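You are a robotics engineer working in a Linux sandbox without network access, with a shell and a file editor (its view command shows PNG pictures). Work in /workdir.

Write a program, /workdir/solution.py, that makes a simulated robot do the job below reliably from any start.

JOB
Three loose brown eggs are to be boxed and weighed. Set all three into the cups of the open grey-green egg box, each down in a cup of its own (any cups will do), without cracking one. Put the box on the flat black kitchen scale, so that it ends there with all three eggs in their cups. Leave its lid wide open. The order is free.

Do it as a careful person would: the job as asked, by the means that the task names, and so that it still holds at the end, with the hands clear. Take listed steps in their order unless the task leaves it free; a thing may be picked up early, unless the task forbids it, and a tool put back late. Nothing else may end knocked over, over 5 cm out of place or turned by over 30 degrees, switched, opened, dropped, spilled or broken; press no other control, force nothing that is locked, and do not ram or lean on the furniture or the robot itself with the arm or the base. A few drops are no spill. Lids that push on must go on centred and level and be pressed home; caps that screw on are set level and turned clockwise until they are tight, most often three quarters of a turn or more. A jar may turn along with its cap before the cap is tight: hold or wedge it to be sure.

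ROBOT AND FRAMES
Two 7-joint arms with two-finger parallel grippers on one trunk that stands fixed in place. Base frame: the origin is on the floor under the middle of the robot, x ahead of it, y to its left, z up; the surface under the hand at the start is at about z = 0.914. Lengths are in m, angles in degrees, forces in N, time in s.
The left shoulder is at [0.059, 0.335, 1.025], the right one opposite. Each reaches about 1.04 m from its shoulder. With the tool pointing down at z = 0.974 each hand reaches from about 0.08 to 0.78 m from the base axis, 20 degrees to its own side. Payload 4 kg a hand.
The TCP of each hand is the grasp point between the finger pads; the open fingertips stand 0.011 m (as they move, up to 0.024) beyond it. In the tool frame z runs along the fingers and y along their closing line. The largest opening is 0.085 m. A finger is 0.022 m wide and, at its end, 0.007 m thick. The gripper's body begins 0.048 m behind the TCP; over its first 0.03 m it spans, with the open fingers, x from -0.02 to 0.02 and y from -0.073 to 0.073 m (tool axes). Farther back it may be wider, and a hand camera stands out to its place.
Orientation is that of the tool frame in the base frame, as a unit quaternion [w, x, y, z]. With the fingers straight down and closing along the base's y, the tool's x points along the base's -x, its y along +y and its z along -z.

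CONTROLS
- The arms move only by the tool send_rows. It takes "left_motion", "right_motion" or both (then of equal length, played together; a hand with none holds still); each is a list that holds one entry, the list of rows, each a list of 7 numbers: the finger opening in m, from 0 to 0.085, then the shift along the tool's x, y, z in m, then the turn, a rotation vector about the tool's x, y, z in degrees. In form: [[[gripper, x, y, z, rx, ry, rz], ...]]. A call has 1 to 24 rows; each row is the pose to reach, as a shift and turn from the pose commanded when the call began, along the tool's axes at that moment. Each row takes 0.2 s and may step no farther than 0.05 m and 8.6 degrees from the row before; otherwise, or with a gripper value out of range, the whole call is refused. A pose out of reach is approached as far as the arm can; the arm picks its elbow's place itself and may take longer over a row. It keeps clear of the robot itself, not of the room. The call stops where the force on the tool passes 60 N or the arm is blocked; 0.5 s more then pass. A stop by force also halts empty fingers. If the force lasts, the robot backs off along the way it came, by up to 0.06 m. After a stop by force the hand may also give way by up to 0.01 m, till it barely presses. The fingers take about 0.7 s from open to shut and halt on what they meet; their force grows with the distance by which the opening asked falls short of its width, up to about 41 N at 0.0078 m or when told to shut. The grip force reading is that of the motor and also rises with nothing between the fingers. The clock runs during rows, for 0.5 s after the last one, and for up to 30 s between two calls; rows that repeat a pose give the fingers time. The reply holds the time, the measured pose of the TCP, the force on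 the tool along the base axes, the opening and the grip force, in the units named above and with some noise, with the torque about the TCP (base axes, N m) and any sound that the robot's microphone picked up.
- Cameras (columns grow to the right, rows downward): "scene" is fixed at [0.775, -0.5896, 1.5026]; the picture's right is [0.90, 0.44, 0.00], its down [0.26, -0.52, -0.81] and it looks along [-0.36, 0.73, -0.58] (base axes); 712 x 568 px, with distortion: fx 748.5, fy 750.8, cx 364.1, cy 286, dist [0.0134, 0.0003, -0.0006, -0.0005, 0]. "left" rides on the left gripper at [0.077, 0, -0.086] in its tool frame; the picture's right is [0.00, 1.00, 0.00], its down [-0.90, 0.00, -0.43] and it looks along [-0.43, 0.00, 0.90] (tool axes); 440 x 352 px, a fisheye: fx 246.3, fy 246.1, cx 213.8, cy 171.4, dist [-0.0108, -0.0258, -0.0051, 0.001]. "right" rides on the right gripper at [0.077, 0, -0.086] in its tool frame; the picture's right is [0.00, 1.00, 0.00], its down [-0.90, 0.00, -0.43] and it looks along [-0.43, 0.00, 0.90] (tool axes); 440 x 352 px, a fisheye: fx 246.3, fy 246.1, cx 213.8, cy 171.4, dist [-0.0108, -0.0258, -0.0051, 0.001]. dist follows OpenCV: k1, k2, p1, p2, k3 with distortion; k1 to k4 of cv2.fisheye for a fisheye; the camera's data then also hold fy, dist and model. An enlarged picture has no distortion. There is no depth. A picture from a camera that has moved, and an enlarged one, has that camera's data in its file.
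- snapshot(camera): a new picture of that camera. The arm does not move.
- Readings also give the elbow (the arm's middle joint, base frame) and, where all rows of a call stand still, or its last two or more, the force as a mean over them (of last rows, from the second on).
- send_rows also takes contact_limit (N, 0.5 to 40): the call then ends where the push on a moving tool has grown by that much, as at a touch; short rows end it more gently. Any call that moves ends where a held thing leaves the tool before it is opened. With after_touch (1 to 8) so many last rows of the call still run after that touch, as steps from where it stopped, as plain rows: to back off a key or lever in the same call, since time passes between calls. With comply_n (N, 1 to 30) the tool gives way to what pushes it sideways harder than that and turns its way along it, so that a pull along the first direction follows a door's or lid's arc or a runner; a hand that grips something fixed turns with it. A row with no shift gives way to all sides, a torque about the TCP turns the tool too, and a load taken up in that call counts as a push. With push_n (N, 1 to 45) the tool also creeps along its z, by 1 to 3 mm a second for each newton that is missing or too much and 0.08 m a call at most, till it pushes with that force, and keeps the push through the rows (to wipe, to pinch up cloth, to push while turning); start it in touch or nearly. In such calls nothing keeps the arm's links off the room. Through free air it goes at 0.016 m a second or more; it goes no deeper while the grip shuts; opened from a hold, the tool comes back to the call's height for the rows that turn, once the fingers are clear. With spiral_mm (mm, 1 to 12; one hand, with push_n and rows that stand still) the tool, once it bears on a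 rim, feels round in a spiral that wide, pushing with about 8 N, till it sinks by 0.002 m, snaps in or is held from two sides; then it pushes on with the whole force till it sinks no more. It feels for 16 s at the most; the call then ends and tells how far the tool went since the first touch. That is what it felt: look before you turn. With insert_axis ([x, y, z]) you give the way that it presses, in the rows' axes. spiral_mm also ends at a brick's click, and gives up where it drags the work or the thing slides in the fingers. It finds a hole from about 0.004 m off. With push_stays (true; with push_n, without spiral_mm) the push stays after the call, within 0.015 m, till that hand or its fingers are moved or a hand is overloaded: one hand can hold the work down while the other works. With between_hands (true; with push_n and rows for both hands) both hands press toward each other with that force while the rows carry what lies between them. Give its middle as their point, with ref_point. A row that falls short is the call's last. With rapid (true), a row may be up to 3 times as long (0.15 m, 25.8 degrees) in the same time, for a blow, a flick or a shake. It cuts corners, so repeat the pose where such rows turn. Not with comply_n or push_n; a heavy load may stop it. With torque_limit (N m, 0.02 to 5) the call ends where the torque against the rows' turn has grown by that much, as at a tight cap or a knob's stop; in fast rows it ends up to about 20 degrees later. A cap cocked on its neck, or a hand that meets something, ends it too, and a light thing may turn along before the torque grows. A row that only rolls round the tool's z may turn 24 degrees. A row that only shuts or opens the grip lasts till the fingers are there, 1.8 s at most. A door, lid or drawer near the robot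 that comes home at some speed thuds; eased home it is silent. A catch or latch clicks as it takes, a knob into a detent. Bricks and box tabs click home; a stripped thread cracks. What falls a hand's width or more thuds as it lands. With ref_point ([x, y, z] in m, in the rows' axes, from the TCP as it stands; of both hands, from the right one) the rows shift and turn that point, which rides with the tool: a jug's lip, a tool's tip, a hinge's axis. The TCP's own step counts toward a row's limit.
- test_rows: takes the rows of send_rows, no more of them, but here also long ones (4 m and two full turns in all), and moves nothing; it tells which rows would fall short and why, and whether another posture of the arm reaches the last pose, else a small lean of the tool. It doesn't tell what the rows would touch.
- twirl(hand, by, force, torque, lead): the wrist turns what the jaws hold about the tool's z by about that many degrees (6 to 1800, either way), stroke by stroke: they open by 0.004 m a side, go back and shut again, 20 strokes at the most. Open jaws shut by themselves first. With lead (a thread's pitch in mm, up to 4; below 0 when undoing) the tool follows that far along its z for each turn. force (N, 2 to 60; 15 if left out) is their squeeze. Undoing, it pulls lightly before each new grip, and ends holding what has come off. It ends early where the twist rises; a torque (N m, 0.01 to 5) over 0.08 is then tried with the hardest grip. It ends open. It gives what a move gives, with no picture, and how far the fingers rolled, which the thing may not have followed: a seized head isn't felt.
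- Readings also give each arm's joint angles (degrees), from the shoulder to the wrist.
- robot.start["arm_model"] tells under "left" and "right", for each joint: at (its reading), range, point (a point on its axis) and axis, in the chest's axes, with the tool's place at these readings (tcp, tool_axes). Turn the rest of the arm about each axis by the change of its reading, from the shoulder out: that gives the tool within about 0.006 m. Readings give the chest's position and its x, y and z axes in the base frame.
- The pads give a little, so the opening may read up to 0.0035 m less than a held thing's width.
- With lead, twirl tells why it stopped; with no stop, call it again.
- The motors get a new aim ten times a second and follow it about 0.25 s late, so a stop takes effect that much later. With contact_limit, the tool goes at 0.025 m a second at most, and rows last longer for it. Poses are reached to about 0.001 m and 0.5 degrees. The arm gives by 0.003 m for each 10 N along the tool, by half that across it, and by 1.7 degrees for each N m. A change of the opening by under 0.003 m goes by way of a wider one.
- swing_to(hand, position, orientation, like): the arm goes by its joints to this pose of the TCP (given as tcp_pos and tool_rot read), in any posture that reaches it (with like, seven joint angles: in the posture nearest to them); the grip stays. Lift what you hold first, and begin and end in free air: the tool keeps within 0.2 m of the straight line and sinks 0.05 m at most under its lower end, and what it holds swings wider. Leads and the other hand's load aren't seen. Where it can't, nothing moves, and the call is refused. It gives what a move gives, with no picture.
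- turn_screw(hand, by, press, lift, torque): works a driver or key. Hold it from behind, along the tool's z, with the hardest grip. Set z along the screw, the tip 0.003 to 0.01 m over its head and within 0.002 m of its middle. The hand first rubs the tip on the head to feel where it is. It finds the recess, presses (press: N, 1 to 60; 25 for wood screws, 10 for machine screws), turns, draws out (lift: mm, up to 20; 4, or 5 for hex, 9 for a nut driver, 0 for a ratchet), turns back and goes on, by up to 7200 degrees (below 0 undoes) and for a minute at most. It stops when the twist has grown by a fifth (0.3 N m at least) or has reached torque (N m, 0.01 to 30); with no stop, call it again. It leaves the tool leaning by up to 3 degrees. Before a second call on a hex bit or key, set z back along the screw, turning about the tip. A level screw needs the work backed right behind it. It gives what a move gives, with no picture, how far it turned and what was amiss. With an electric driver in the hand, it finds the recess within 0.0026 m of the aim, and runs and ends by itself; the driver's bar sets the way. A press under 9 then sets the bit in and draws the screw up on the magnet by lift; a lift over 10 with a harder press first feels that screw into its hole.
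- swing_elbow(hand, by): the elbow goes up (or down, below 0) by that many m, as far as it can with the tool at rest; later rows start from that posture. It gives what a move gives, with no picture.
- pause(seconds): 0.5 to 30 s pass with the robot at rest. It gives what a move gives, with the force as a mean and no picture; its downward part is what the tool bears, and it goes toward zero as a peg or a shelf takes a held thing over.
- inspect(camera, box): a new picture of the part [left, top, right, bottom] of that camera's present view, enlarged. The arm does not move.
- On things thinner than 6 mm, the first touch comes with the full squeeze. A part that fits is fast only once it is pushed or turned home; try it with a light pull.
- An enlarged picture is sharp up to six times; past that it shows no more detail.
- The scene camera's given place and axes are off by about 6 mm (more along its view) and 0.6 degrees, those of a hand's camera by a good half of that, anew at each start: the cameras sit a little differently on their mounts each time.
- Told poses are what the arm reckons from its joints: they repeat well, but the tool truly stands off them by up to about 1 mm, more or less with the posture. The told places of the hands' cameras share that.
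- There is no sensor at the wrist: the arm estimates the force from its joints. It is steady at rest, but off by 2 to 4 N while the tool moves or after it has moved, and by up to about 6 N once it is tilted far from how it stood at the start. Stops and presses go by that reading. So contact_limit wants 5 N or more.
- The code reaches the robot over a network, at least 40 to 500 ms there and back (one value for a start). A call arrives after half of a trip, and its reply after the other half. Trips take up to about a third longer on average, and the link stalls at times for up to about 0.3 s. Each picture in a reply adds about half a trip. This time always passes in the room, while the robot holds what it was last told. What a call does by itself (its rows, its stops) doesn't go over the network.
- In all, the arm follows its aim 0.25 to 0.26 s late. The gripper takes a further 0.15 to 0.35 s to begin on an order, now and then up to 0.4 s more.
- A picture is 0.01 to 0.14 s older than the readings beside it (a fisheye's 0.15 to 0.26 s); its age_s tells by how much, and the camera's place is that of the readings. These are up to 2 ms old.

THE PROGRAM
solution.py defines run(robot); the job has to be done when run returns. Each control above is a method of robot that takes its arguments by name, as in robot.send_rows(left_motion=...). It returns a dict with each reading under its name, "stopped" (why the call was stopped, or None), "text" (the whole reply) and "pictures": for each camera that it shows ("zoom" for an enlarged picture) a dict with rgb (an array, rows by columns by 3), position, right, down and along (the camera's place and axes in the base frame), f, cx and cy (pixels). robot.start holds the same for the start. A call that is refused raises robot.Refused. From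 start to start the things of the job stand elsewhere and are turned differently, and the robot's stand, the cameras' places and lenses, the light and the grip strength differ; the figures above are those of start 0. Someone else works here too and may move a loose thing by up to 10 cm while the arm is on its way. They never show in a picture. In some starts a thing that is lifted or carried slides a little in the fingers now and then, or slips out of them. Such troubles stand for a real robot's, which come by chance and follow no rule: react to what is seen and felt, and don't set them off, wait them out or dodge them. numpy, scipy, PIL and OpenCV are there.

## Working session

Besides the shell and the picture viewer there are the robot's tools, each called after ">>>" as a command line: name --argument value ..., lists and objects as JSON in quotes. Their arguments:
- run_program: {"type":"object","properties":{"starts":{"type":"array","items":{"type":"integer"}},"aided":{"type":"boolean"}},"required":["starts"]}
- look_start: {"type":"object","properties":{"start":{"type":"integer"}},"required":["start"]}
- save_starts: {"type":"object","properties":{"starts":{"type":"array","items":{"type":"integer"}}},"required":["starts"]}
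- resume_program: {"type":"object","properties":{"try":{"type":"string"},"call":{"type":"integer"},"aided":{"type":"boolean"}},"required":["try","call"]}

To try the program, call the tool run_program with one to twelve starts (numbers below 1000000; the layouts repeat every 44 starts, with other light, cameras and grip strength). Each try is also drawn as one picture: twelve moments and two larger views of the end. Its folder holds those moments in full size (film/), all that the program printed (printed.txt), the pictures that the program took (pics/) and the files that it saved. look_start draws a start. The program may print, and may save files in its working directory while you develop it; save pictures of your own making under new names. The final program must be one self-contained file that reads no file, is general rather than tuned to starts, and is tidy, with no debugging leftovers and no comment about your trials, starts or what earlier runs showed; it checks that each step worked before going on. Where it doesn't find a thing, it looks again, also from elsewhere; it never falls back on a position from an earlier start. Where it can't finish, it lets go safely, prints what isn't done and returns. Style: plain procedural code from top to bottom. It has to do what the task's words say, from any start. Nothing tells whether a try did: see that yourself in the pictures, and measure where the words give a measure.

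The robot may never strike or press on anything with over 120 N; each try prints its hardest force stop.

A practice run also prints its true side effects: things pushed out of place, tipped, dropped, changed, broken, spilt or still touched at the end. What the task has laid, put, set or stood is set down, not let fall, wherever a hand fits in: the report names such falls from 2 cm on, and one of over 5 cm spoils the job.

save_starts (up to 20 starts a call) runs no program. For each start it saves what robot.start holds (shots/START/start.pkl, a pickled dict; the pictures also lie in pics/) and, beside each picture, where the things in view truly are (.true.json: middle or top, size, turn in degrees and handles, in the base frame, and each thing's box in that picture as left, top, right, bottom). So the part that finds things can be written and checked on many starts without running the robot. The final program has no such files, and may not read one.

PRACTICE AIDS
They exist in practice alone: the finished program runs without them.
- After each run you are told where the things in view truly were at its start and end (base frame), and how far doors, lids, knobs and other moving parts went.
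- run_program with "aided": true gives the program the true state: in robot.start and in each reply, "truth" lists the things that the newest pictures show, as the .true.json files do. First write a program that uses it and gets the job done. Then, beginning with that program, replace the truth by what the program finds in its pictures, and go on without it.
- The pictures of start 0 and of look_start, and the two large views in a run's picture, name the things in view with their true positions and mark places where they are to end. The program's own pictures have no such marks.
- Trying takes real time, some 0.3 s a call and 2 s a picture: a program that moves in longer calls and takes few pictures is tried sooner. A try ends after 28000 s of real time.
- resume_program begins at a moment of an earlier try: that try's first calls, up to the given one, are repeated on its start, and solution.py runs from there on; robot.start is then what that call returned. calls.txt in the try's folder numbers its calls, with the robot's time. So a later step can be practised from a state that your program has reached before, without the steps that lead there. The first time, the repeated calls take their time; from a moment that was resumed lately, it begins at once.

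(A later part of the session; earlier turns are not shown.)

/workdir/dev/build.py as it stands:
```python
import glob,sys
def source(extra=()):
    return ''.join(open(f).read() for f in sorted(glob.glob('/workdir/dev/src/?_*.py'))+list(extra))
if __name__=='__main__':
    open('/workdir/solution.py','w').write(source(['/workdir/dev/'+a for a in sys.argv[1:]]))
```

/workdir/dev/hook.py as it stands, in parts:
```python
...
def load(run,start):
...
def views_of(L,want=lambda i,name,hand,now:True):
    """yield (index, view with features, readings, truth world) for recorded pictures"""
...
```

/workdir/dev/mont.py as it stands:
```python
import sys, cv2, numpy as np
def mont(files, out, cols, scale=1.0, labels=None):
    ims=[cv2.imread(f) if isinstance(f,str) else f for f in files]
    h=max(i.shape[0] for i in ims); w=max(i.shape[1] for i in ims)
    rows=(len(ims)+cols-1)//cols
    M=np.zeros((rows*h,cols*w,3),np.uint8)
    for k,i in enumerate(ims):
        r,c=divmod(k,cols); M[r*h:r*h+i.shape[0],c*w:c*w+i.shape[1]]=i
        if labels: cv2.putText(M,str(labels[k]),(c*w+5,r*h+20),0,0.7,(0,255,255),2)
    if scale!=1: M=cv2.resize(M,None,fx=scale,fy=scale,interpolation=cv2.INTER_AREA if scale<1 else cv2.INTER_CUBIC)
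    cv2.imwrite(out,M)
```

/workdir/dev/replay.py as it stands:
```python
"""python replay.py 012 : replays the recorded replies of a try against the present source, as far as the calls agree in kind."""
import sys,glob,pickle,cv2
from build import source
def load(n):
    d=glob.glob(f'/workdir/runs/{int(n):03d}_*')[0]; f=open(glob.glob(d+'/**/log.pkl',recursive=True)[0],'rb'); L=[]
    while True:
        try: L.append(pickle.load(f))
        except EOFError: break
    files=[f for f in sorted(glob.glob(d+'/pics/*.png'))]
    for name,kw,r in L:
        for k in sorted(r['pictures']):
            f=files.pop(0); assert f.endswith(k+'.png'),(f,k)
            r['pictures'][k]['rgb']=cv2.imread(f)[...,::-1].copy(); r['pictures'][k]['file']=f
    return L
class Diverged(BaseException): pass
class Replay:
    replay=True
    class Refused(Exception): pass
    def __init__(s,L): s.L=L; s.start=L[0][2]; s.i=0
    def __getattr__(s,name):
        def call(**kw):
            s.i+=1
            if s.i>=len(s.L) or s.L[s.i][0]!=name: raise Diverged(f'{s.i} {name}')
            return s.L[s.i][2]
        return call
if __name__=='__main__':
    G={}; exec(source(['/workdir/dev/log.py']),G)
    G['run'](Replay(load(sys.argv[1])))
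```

>>> run_program --starts '[80,81,82,83,84,85,86,87]' --aided true

```text
start 80: the program ran to its end; ended at 192 s after 125 calls; force stops 0; side effects: none; picture: runs/018_start80/film.png
truly, at the start (base frame, m): egg middle [0.581, 0.058, 0.933], turned -14.0 degrees; egg box middle [0.681, -0.178, 0.943], turned 28.0 degrees; egg middle [0.512, 0.013, 0.941], turned -86.0 degrees; egg middle [0.442, -0.283, 0.933], turned 138.0 degrees; kitchen scale pan top [0.773, 0.18, 0.932], turned -90.0 degrees; trivet middle [0.54, 0.57, 0.923], turned -90.0 degrees; tea towel middle [0.499, 0.26, 0.917], its own corners [[0.404, 0.122, 0.915], [0.41, 0.121, 0.917], [0.41, 0.131, 0.918], [0.407, 0.132, 0.919]], 26% lying open; egg box lid middle [0.628, -0.077, 0.935], turned to 150.0 degrees (shut 0.0, open 150.0)
truly, at the end (base frame, m): egg middle [0.769, 0.126, 0.963], turned 62.0 degrees; egg box middle [0.765, 0.182, 0.949], turned -60.0 degrees; egg middle [0.719, 0.212, 0.963], turned -52.0 degrees; egg middle [0.762, 0.237, 0.963], turned -136.0 degrees; kitchen scale pan top [0.773, 0.18, 0.932], turned -90.0 degrees; tea towel middle [0.499, 0.26, 0.917], its own corners [[0.404, 0.122, 0.915], [0.41, 0.121, 0.917], [0.41, 0.131, 0.918], [0.407, 0.132, 0.919]], 26% lying open
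truly, parts that move: egg box lid turns from 0 (shut) to 150 (open) degrees: 150 at the start, 150 to 150 on the way, 150 at the end; kitchen scale tare button slides from 0 (shut) to 2 (open) mm: -0 at the start, -0 to -0 on the way, -0 at the end; dial turns from 0 (shut) to 355 (open) degrees: 0 at the start, 0 to 0 on the way, 0 at the end; tomato ketchup bottle flip lid turns from 0 (shut) to 150 (open) degrees: -0 at the start, -0 to -0 on the way, -0 at the end
fault 0 /workdir/runs/018_start80
The box is on the scale with all three eggs in their cups.

start 81: the program ran to its end; ended at 209 s after 127 calls; force stops 0; side effects: none; picture: runs/018_start81/film.png
truly, at the start (base frame, m): egg middle [0.742, -0.013, 0.933], turned 83.0 degrees; egg box middle [0.534, 0.012, 0.943], turned 142.0 degrees; egg middle [0.321, -0.162, 0.941], turned -56.0 degrees; egg middle [0.66, -0.221, 0.933], turned -146.0 degrees; kitchen scale pan top [0.673, 0.23, 0.932], turned -90.0 degrees; egg box lid middle [0.465, -0.078, 0.935], turned to 150.0 degrees (shut 0.0, open 150.0); tea towel middle [0.399, 0.31, 0.917], its own corners [[0.304, 0.172, 0.915], [0.31, 0.171, 0.917], [0.31, 0.181, 0.918], [0.307, 0.182, 0.919]], 26% lying open; kitchen scale tare button middle [0.569, 0.175, 0.933], slid to -0.0 (shut 0.0, open 0.002); kitchen scale middle [0.655, 0.23, 0.923], turned -90.0 degrees
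truly, at the end (base frame, m): egg middle [0.663, 0.289, 0.962], turned -91.0 degrees; egg box middle [0.674, 0.234, 0.949], turned -106.0 degrees; egg middle [0.684, 0.179, 0.963], turned -36.0 degrees; egg middle [0.636, 0.191, 0.963], turned -132.0 degrees; kitchen scale pan top [0.673, 0.23, 0.932], turned -90.0 degrees; kitchen scale tare button middle [0.569, 0.175, 0.933], slid to -0.0 (shut 0.0, open 0.002); tea towel middle [0.399, 0.31, 0.917], its own corners [[0.304, 0.172, 0.915], [0.31, 0.171, 0.917], [0.31, 0.181, 0.918], [0.307, 0.182, 0.919]], 26% lying open
truly, parts that move: egg box lid turns from 0 (shut) to 150 (open) degrees: 150 at the start, 150 to 150 on the way, 150 at the end; kitchen scale tare button slides from 0 (shut) to 2 (open) mm: -0 at the start, -0 to -0 on the way, -0 at the end; tomato ketchup bottle flip lid turns from 0 (shut) to 150 (open) degrees: -0 at the start, -0 to -0 on the way, -0 at the end; dial turns from 0 (shut) to 355 (open) degrees: 0 at the start, 0 to 0 on the way, 0 at the end
fault 1 /workdir/runs/018_start81
The box is on the scale with all three eggs in their cups.

start 82: the program ran to its end; ended at 124 s after 108 calls; force stops 0; side effects: eggs doesn't lie flat; egg box was let fall 2 cm into its place; picture: runs/018_start82/film.png
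truly, at the start (base frame, m): egg middle [0.478, -0.067, 0.933], turned 148.0 degrees; egg box middle [0.661, -0.09, 0.943], turned -110.0 degrees; egg middle [0.375, -0.148, 0.941], turned -95.0 degrees; egg middle [0.604, -0.3, 0.933], turned 164.0 degrees; kitchen scale pan top [0.723, 0.23, 0.932], turned -90.0 degrees; tea towel middle [0.449, 0.31, 0.917], its own corners [[0.354, 0.172, 0.915], [0.36, 0.171, 0.917], [0.36, 0.181, 0.918], [0.357, 0.182, 0.919]], 26% lying open; kitchen scale tare button middle [0.619, 0.175, 0.933], slid to -0.0 (shut 0.0, open 0.002); kitchen scale middle [0.705, 0.23, 0.923], turned -90.0 degrees
truly, at the end (base frame, m): egg middle [0.478, -0.067, 0.933], turned 148.0 degrees; egg box middle [0.697, 0.083, 0.948], turned -101.0 degrees; egg middle [0.375, -0.148, 0.941], turned -95.0 degrees; egg middle [0.604, -0.3, 0.933], turned 164.0 degrees; kitchen scale pan top [0.723, 0.23, 0.932], turned -90.0 degrees; tea towel middle [0.449, 0.31, 0.917], its own corners [[0.354, 0.172, 0.915], [0.36, 0.171, 0.917], [0.36, 0.181, 0.918], [0.357, 0.182, 0.919]], 26% lying open; kitchen scale tare button middle [0.619, 0.175, 0.933], slid to -0.0 (shut 0.0, open 0.002)
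truly, parts that move: kitchen scale tare button slides from 0 (shut) to 2 (open) mm: -0 at the start, -0 to -0 on the way, -0 at the end; egg box lid turns from 0 (shut) to 150 (open) degrees: 150 at the start, 150 to 150 on the way, 150 at the end; tomato ketchup bottle flip lid turns from 0 (shut) to 150 (open) degrees: -0 at the start, -0 to -0 on the way, -0 at the end; dial turns from 0 (shut) to 355 (open) degrees: 0 at the start, 0 to 0 on the way, 0 at the end
fault 2 /workdir/runs/018_start82
Not done: the box is not on the scale; only 0 of 3 eggs are seen in their cups.

start 83: the program ran to its end; ended at 200 s after 105 calls; force stops 0; side effects: none; picture: runs/018_start83/film.png
truly, at the start (base frame, m): egg middle [0.644, -0.021, 0.933], turned -13.0 degrees; egg box middle [0.447, 0.004, 0.943], turned -90.0 degrees; egg middle [0.361, -0.184, 0.941], turned -44.0 degrees; egg middle [0.457, -0.306, 0.933], turned 143.0 degrees; kitchen scale pan top [0.723, 0.23, 0.932], turned -90.0 degrees; egg box lid middle [0.561, 0.004, 0.935], turned to 150.0 degrees (shut 0.0, open 150.0); tea towel middle [0.449, 0.31, 0.917], its own corners [[0.354, 0.172, 0.915], [0.36, 0.171, 0.917], [0.36, 0.181, 0.918], [0.357, 0.182, 0.919]], 26% lying open; kitchen scale tare button middle [0.619, 0.175, 0.933], slid to -0.0 (shut 0.0, open 0.002); kitchen scale middle [0.705, 0.23, 0.923], turned -90.0 degrees
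truly, at the end (base frame, m): egg middle [0.727, 0.171, 0.963], turned 26.0 degrees; egg box middle [0.723, 0.226, 0.949], turned -59.0 degrees; egg middle [0.766, 0.194, 0.974], turned -25.0 degrees; egg middle [0.717, 0.282, 0.962], turned -142.0 degrees; kitchen scale pan top [0.723, 0.23, 0.932], turned -90.0 degrees; tea towel middle [0.449, 0.31, 0.917], its own corners [[0.354, 0.172, 0.915], [0.36, 0.171, 0.917], [0.36, 0.181, 0.918], [0.357, 0.182, 0.919]], 26% lying open; kitchen scale tare button middle [0.619, 0.175, 0.933], slid to -0.0 (shut 0.0, open 0.002)
truly, parts that move: egg box lid turns from 0 (shut) to 150 (open) degrees: 150 at the start, 150 to 150 on the way, 150 at the end; kitchen scale tare button slides from 0 (shut) to 2 (open) mm: -0 at the start, -0 to -0 on the way, -0 at the end; tomato ketchup bottle flip lid turns from 0 (shut) to 150 (open) degrees: -0 at the start, -0 to -0 on the way, -0 at the end; dial turns from 0 (shut) to 355 (open) degrees: 0 at the start, 0 to 0 on the way, 0 at the end
fault 3 /workdir/runs/018_start83
The box is on the scale with all three eggs in their cups.

start 84: the program ran to its end; ended at 287 s after 171 calls; force stops 0; side effects: none; picture: runs/018_start84/film.png
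truly, at the start (base frame, m): egg middle [0.657, 0.125, 0.933], turned -115.0 degrees; egg box middle [0.793, -0.148, 0.943], turned -57.0 degrees; egg middle [0.531, -0.158, 0.941], turned -103.0 degrees; egg middle [0.48, -0.401, 0.933], turned 90.0 degrees; kitchen scale pan top [0.773, 0.23, 0.932], turned -90.0 degrees; trivet middle [0.54, 0.62, 0.923], turned -90.0 degrees; tea towel middle [0.499, 0.31, 0.917], its own corners [[0.404, 0.172, 0.915], [0.41, 0.171, 0.917], [0.41, 0.181, 0.918], [0.407, 0.183, 0.919]], 26% lying open
truly, at the end (base frame, m): egg middle [0.79, 0.29, 0.962], turned -103.0 degrees; egg box middle [0.772, 0.236, 0.949], turned -135.0 degrees; egg middle [0.717, 0.218, 0.962], turned -40.0 degrees; egg middle [0.826, 0.255, 0.962], turned 147.0 degrees; kitchen scale pan top [0.773, 0.23, 0.932], turned -90.0 degrees; tea towel middle [0.499, 0.31, 0.917], its own corners [[0.404, 0.172, 0.915], [0.41, 0.171, 0.917], [0.41, 0.181, 0.918], [0.407, 0.183, 0.919]], 26% lying open
truly, parts that move: kitchen scale tare button slides from 0 (shut) to 2 (open) mm: -0 at the start, -0 to -0 on the way, -0 at the end; egg box lid turns from 0 (shut) to 150 (open) degrees: 150 at the start, 150 to 150 on the way, 150 at the end; dial turns from 0 (shut) to 355 (open) degrees: 0 at the start, 0 to 0 on the way, 0 at the end; tomato ketchup bottle flip lid turns from 0 (shut) to 150 (open) degrees: -0 at the start, -0 to -0 on the way, -0 at the end
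fault 4 /workdir/runs/018_start84
The box is on the scale with all three eggs in their cups.

start 85: the program ran to its end; ended at 202 s after 133 calls; force stops 0; side effects: eggs egg4 was dropped, not set down; egg was let fall 10 cm into its place; picture: runs/018_start85/film.png
truly, at the start (base frame, m): egg middle [0.765, 0.166, 0.933], turned 129.0 degrees; egg box middle [0.787, -0.125, 0.943], turned -165.0 degrees; egg middle [0.64, 0.131, 0.941], turned -90.0 degrees; egg middle [0.359, -0.337, 0.933], turned -180.0 degrees; kitchen scale pan top [0.723, 0.28, 0.932], turned -90.0 degrees; trivet middle [0.49, 0.67, 0.923], turned -90.0 degrees; tea towel middle [0.449, 0.36, 0.917], its own corners [[0.354, 0.222, 0.915], [0.36, 0.221, 0.917], [0.36, 0.231, 0.918], [0.357, 0.233, 0.919]], 26% lying open
truly, at the end (base frame, m): egg middle [0.744, 0.285, 0.963], turned -40.0 degrees; egg box middle [0.72, 0.279, 0.949], turned -74.0 degrees; egg middle [0.682, 0.32, 0.963], turned -56.0 degrees; egg middle [0.71, 0.224, 0.963], turned -163.0 degrees; kitchen scale pan top [0.723, 0.28, 0.932], turned -90.0 degrees
truly, parts that move: kitchen scale tare button slides from 0 (shut) to 2 (open) mm: -0 at the start, -0 to -0 on the way, -0 at the end; egg box lid turns from 0 (shut) to 150 (open) degrees: 150 at the start, 150 to 150 on the way, 150 at the end; dial turns from 0 (shut) to 355 (open) degrees: 0 at the start, 0 to 0 on the way, 0 at the end; tomato ketchup bottle flip lid turns from 0 (shut) to 150 (open) degrees: -0 at the start, -0 to -0 on the way, -0 at the end
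fault 5 /workdir/runs/018_start85
The box is on the scale with all three eggs in their cups.

start 86: the program ran to its end; ended at 301 s after 192 calls; force stops 0; side effects: none; picture: runs/018_start86/film.png
truly, at the start (base frame, m): egg middle [0.621, 0.085, 0.933], turned -178.0 degrees; egg box middle [0.629, -0.071, 0.943], turned -172.0 degrees; egg middle [0.368, -0.043, 0.941], turned 14.0 degrees; egg middle [0.439, -0.369, 0.933], turned -32.0 degrees; kitchen scale pan top [0.673, 0.23, 0.932], turned -90.0 degrees; trivet middle [0.44, 0.62, 0.923], turned -90.0 degrees; tea towel middle [0.399, 0.31, 0.917], its own corners [[0.304, 0.172, 0.915], [0.31, 0.171, 0.917], [0.31, 0.181, 0.918], [0.307, 0.182, 0.919]], 26% lying open; oven glove middle [0.699, 0.471, 0.928], turned 5.0 degrees; egg box lid middle [0.646, -0.184, 0.935], turned to 150.0 degrees (shut 0.0, open 150.0)
truly, at the end (base frame, m): egg middle [0.627, 0.255, 0.963], turned -76.0 degrees; egg box middle [0.675, 0.225, 0.949], turned -59.0 degrees; egg middle [0.68, 0.169, 0.963], turned -1.0 degrees; egg middle [0.67, 0.282, 0.963], turned -166.0 degrees; kitchen scale pan top [0.673, 0.23, 0.932], turned -90.0 degrees; kitchen scale tare button middle [0.569, 0.175, 0.933], slid to -0.0 (shut 0.0, open 0.002); tea towel middle [0.399, 0.31, 0.917], its own corners [[0.304, 0.172, 0.915], [0.31, 0.171, 0.917], [0.31, 0.181, 0.918], [0.307, 0.182, 0.919]], 26% lying open
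truly, parts that move: egg box lid turns from 0 (shut) to 150 (open) degrees: 150 at the start, 150 to 150 on the way, 150 at the end; kitchen scale tare button slides from 0 (shut) to 2 (open) mm: -0 at the start, -0 to -0 on the way, -0 at the end; dial turns from 0 (shut) to 355 (open) degrees: 0 at the start, 0 to 0 on the way, 0 at the end; tomato ketchup bottle flip lid turns from 0 (shut) to 150 (open) degrees: -0 at the start, -0 to -0 on the way, -0 at the end
fault 6 /workdir/runs/018_start86
The box is on the scale with all three eggs in their cups.

start 87: the program ran to its end; ended at 225 s after 144 calls; force stops 0; side effects: egg box was let fall 3 cm into its place; picture: runs/018_start87/film.png
truly, at the start (base frame, m): egg middle [0.351, 0.024, 0.933], turned -16.0 degrees; egg box middle [0.582, -0.019, 0.943], turned 66.0 degrees; egg middle [0.547, 0.156, 0.941], turned -29.0 degrees; egg middle [0.445, -0.278, 0.933], turned -24.0 degrees; kitchen scale pan top [0.723, 0.28, 0.932], turned -90.0 degrees; egg box lid middle [0.478, 0.026, 0.935], turned to 150.0 degrees (shut 0.0, open 150.0); tea towel middle [0.449, 0.36, 0.917], its own corners [[0.354, 0.222, 0.915], [0.36, 0.221, 0.917], [0.36, 0.231, 0.918], [0.357, 0.233, 0.919]], 26% lying open; kitchen scale tare button middle [0.619, 0.225, 0.933], slid to -0.0 (shut 0.0, open 0.002); kitchen scale middle [0.705, 0.28, 0.923], turned -90.0 degrees
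truly, at the end (base frame, m): egg middle [0.684, 0.285, 0.962], turned -9.0 degrees; egg box middle [0.741, 0.292, 0.949], turned -145.0 degrees; egg middle [0.714, 0.242, 0.963], turned -61.0 degrees; egg middle [0.796, 0.301, 0.963], turned 138.0 degrees; kitchen scale pan top [0.723, 0.28, 0.932], turned -90.0 degrees
truly, parts that move: egg box lid turns from 0 (shut) to 150 (open) degrees: 150 at the start, 150 to 150 on the way, 150 at the end; kitchen scale tare button slides from 0 (shut) to 2 (open) mm: -0 at the start, -0 to -0 on the way, -0 at the end
fault 7 /workdir/runs/018_start87
The box is on the scale with all three eggs in their cups.
```

```bash
cd /workdir/dev; python summ.py 18; grep -A24 FAULT /workdir/runs/018_start82/log.txt | cut -c1-170; echo;  grep -A9 FAULT /workdir/runs/018_start83/log.txt | cut -c1-170; tail -6 /workdir/runs/018_start83/log.txt | cut -c1-170; cat > v82.py <<'E'
import hook
from hook import *
ims=[]
for run,st in ((18,82),(18,83)):
    L=load(run,st)
    if st==82: idx=[i for i,(n,k,r) in enumerate(L) if n=='inspect' and i>25][:2]
    else: idx=[i for i,(n,k,r) in enumerate(L) if n=='inspect'][-2:]
    for i,v,now,w in views_of(L,lambda i,n,h,now:i in idx):
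        ims.append(cv2.resize(v['rgb'][...,::-1],(440,440)))
    print([ (t['name'],t['centre'],t.get('tilt'),t['yaw']) for t in L[idx[0]][2]['truth'] if 'egg' in t['name']])
cv2.imwrite('a.png',np.hstack(ims))
E
OMP_NUM_THREADS=1 python v82.py
```

```text
80 |16:Bl3.2 |37:El2.7 take_egg-None FREE |58:El3.9 |80:El4.7 |103:El3.3
81 |15:Bl0.8 |38:El2.3 carry_egg-None FREE |60:El6.0 |82:El2.3 |105:El3.3
82 survey33 |33:Bl4.3 carry_box-None FREE survey21 survey43 survey62
83 |16:Bl1.4 |37:El3.3 |59:El5.0 FREE |82:El2.9
84 |16:Br~5.9 |37:Bl2.3 |58:Bl4.6 |79:El7.4 |101:El3.7 |123:Er~0.6 |147:El3.8
85 |16:Br~1.5 |39:Bl1.9 |62:El3.3 |87:El5.9 SHORT@100 SHORT@101 SHORT@105 FREE |111:El2.5
86 |16:Bl2.8 look_at_box-False take_box-None FREE survey12 |33:Bl1.3 stop SHORT@48 |54:Bl3.2 stop |75:El2.4 look_at_box-False carry_egg-None FREE |101:El2.3 |125:El3.4 |147:Er~0.6 |169:El2.9
87 |16:Bl1.6 |38:El2.9 |60:El3.8 take_box-None FREE |98:Er~0.6 |120:El2.5
[44 54s] FAULT 2
[44 54s] carry_box (0s) None [0.689, 0.088, 0.964] y-99 t13 m0.00 err[-3, 4, 42] y2 t-2
[46 57s] free_hand (0s) !!
[67 84s] survey (3s) None 
     scale [0.7, 0.231, 0.914] y-0 m0.69 err[-5, 1, 0]
     box None
     egg [0.374, -0.147, 0.936] ax[0.0, 0.0, 1.0] m0.99 err[-1, 1, 1] 1d cup None
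     egg [0.471, -0.071, 0.933] ax[0.8, 0.6, -0.2] m0.97 err[-2, -1, -1] 19d cup None
     egg [0.606, -0.296, 0.933] ax[-0.5, -0.8, -0.1] m0.99 err[-1, -1, -1] 15d cup None
[89 104s] survey (3s) None 
     scale [0.7, 0.231, 0.914] y-0 m0.69 err[-5, 1, 0]
     box None
     egg [0.374, -0.147, 0.936] ax[0.0, 0.0, 1.0] m0.99 err[-1, 1, 1] 1d cup None
     egg [0.472, -0.071, 0.933] ax[0.8, 0.6, -0.3] m0.97 err[-2, 0, -1] 20d cup None
     egg [0.606, -0.296, 0.933] ax[-0.5, -0.9, -0.1] m0.98 err[-1, -1, -1] 15d cup None
[108 123s] survey (3s) None 
     scale [0.7, 0.231, 0.914] y-0 m0.69 err[-5, 1, 0]
     box [0.682, 0.09, 0.93] y-104 t13 m0.46 err[-11, 4, 7] y-3 t-2
     egg [0.374, -0.147, 0.936] ax[0.0, 0.0, 1.0] m0.99 err[-1, 1, 1] 1d cup None
     egg [0.472, -0.071, 0.933] ax[0.8, 0.6, -0.3] m0.97 err[-2, 0, -1] 20d cup None
     egg [0.606, -0.296, 0.933] ax[-0.5, -0.9, -0.1] m0.98 err[-1, -1, -1] 15d cup None

[74 140s] FAULT 3
[76 144s] free_hand (0s) !!
[82 151s] survey (1s) None 
     scale [0.707, 0.227, 0.914] y-0 m0.70 err[2, -3, 0]
     box [0.721, 0.223, 0.932] y-59 t-0 m0.82 err[-1, -3, 0] y-0 t-0
     egg [0.726, 0.17, 0.97] ax[0.0, 0.0, -1.0] m0.99 err[-1, -1, 1] 14d cup 2
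     egg [0.717, 0.282, 0.968] ax[-0.0, -0.0, -1.0] m1.00 err[1, -1, 0] 23d cup 3
     egg [0.361, -0.183, 0.937] ax[0.0, 0.0, 1.0] m0.99 err[0, 1, 2] 1d cup None
[82 151s] next_plan (0s) egg left final=True cost 2.9 grip [0.36, -0.18, 0.95, 0.0, 0.0, 195.98] place [0.67, 0.25, 0.99, 0.58, 0.16, 195.51] cup 0
[85 161s] look_at_egg (0s) [0.361, -0.185, 0.937] ax[-1.0, -0.1, -0.1] m0.83 err[-6, -2, -5] 82d
[105 197s] survey (1s) None 
     scale [0.707, 0.227, 0.914] y-0 m0.70 err[2, -3, 0]
     box [0.723, 0.223, 0.932] y-59 t-0 m0.83 err[0, -3, 0] y-0 t-0
     egg [0.728, 0.17, 0.97] ax[0.0, -0.0, -1.0] m0.99 err[1, -1, 1] 13d cup 2
     egg [0.719, 0.282, 0.968] ax[-0.0, -0.0, -1.0] m1.00 err[2, 0, 1] 24d cup 3
     egg [0.77, 0.194, 0.972] ax[0.0, -0.0, -1.0] m0.97 err[4, 0, -7] 64d cup 5Traceback (most recent call last):
  File "/workdir/dev/v82.py", line 10, in <module>
    print([ (t['name'],t['centre'],t.get('tilt'),t['yaw']) for t in L[idx[0]][2]['truth'] if 'egg' in t['name']])
                                                 ~^^^^^^^
KeyError: 'yaw'
```

View /workdir/dev/a.png

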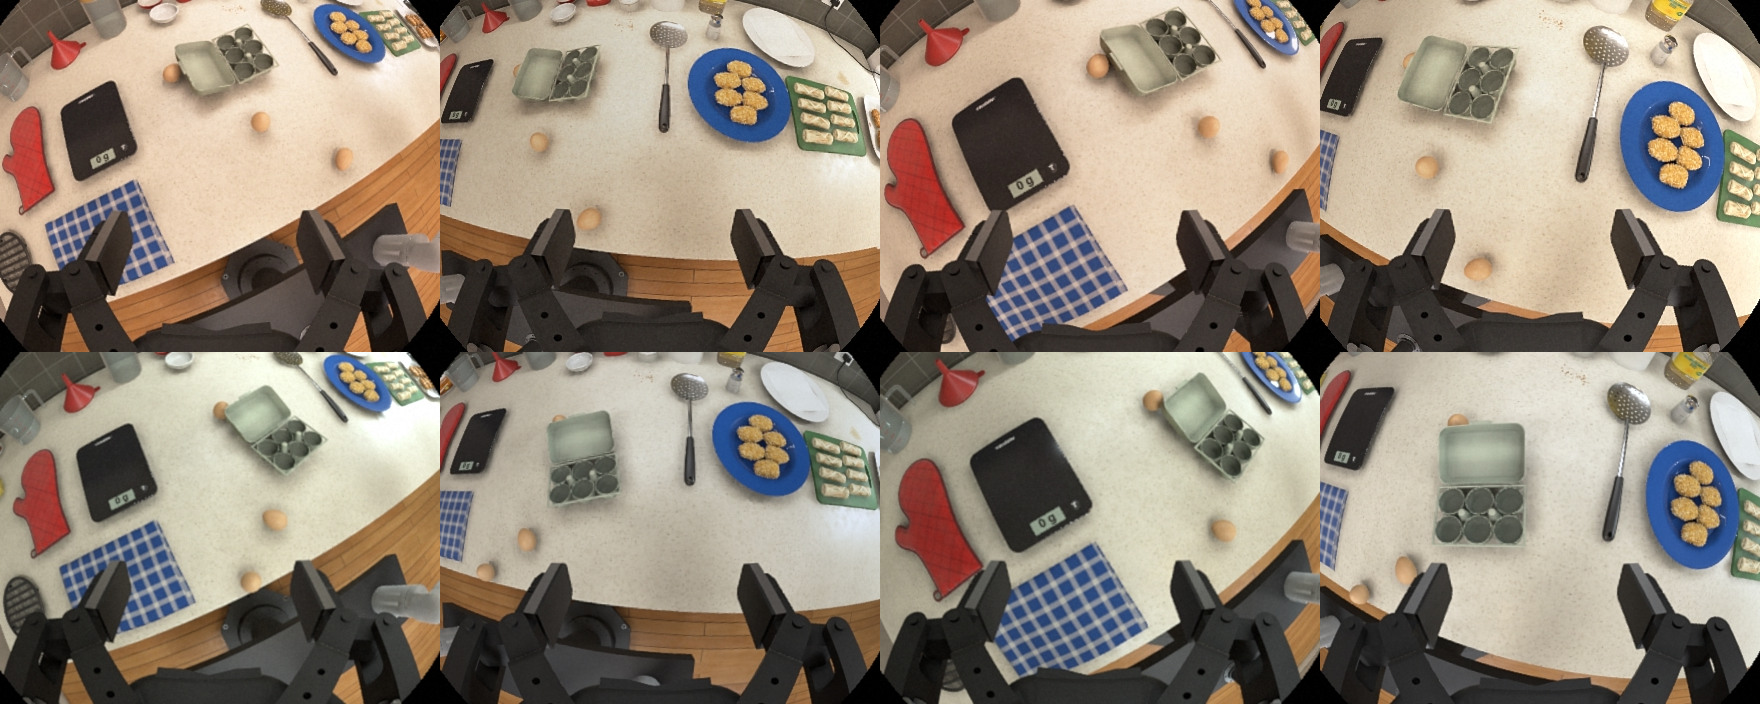

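```bash
cd /workdir/dev; sed -n '/85 161s/,/set_egg_down/p' /workdir/runs/018_start83/log.txt | cut -c1-200; cat > v82.py <<'E'
import hook
from hook import *
ims=[]
for run,st in ((18,82),(18,83)):
    L=load(run,st)
    if st==82: idx=[i for i,(n,k,r) in enumerate(L) if n=='inspect' and i>46][:2]
    else: idx=[i for i,(n,k,r) in enumerate(L) if n=='inspect'][-2:]
    for i,v,now,w in views_of(L,lambda i,n,h,now:i in idx):
        ims.append(cv2.resize(v['rgb'][...,::-1],(440,440)))
    print([ (t['name'],t['centre'],t.get('tilt'),t.get('yaw')) for t in L[idx[0]][2]['truth'] if 'egg' in t['name']])
cv2.imwrite('a.png',np.hstack(ims))
E
OMP_NUM_THREADS=1 python v82.py
```

```text
[85 161s] look_at_egg (0s) [0.361, -0.185, 0.937] ax[-1.0, -0.1, -0.1] m0.83 err[-6, -2, -5] 82d
[88 169s] lower (0s) True off [-0.4, 0.2, -0.1] gap 59.2 F 0.1 w [0.2, -0.2, 0.5]
[90 172s] grip_egg (0s) True gap 40.9 F 13.0 w [0.2, -0.5, 0.7]
[91 173s] take_egg (0s) egg left final=True cost 2.6 grip [0.36, -0.18, 0.95, -18.96, -6.35, 181.73] place [0.76, 0.19, 0.99, 33.17, 19.54, 210.51] cup 5
[94 179s] look_at_held_egg (0s) True [0.771, 0.193, 1.041] ax[-0.4, -0.2, -0.9] m0.00 err[2, 0, -8] 39d in hand [2.3, 0.0, 13.2] gap 40.9 F 12.6 w [-0.6, -0.4, -0.1]
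[94 179s] look_at_box (0s) True m0.83 s0.85
[94 179s] carry_egg (0s) ([0.763, 0.191, 0.99, 33.18, 19.439, 210.364], np.int64(5)) box [0.722, 0.225, 0.932] y-60 t-0 m0.83 err[0, -1, 0] y-1 t-0
[97 186s] lower (0s) True off [0.0, 0.0, 0.3] gap 40.9 F 13.2 w [-0.5, -0.9, 0.2]
[99 190s] set_egg_down (0s) True
[('egg', [0.478, -0.067, 0.933], 102, 148.0), ('egg box', [0.697, 0.083, 0.948], 15, -101.0), ('egg', [0.375, -0.148, 0.941], 0, -95.0), ('egg', [0.604, -0.3, 0.933], 95, 164.0)]
[('egg', [0.727, 0.171, 0.963], 166, 26.0), ('egg box', [0.723, 0.226, 0.949], 0, -59.0), ('egg', [0.766, 0.194, 0.974], 64, -25.0), ('egg', [0.717, 0.282, 0.962], 156, -142.0)]
```

View /workdir/dev/a.png

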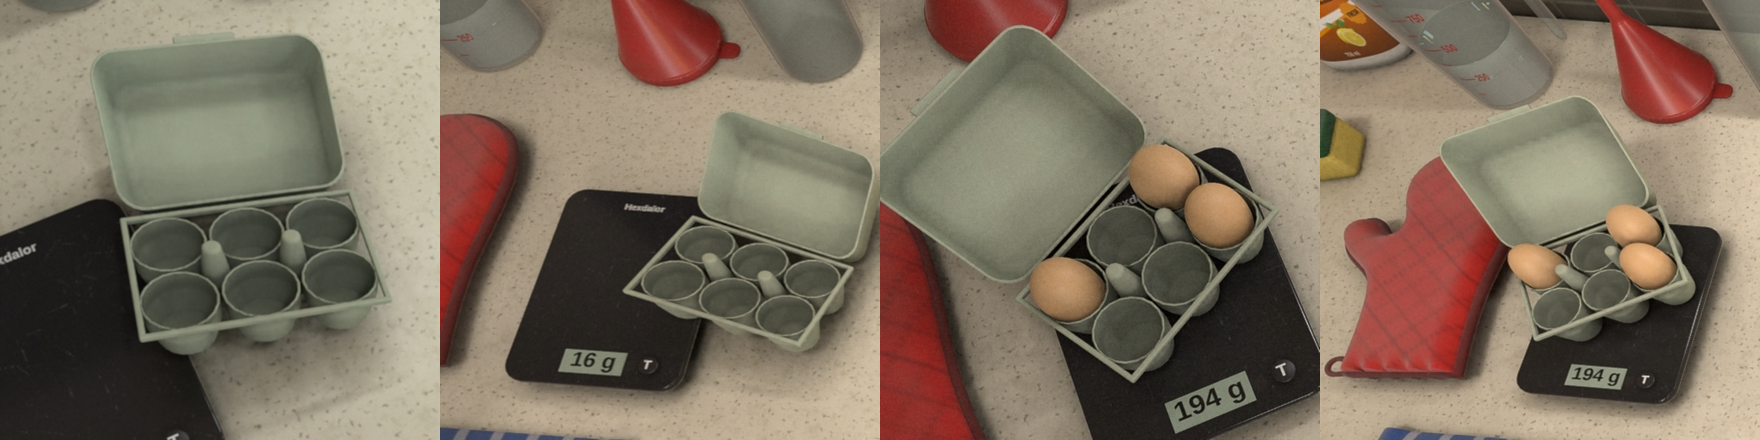

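```bash
cd /workdir/dev; ls; wc -l src/*; cat build.py
```

```text
a.png
b.png
build.py
cal.py
cam.py
col.py
e1.py
e2.py
e3.py
e4.py
e5.py
ed.py
eggshape.py
emu.py
exp1.py
exp2.py
expo.py
falls.py
faults.py
feat.py
fing.py
fing2.py
geo.py
grid.py
help0.py
help1.py
help2.py
hook.py
hov.py
hov2.py
kin.py
lib.py
lib0.py
log.py
m0.png
m12.png
m24.png
m36.png
mont.py
p1.txt
p2.txt
plantest.py
replay.py
ridge.py
sc.py
src
src_v1
summ.py
truth.py
v56.py
v74.py
v82.py
vote.py
vote2.py
   47 src/a_head.py
   97 src/b_geometry.py
  186 src/c_camera.py
  288 src/d_find.py
   26 src/d_state.py
  147 src/e_arm.py
  290 src/f_plan.py
   90 src/g_move.py
  275 src/h_act.py
 1446 total
import glob,sys
def source(extra=()):
    return ''.join(open(f).read() for f in sorted(glob.glob('/workdir/dev/src/?_*.py'))+list(extra))
if __name__=='__main__':
    open('/workdir/solution.py','w').write(source(['/workdir/dev/'+a for a in sys.argv[1:]]))
```

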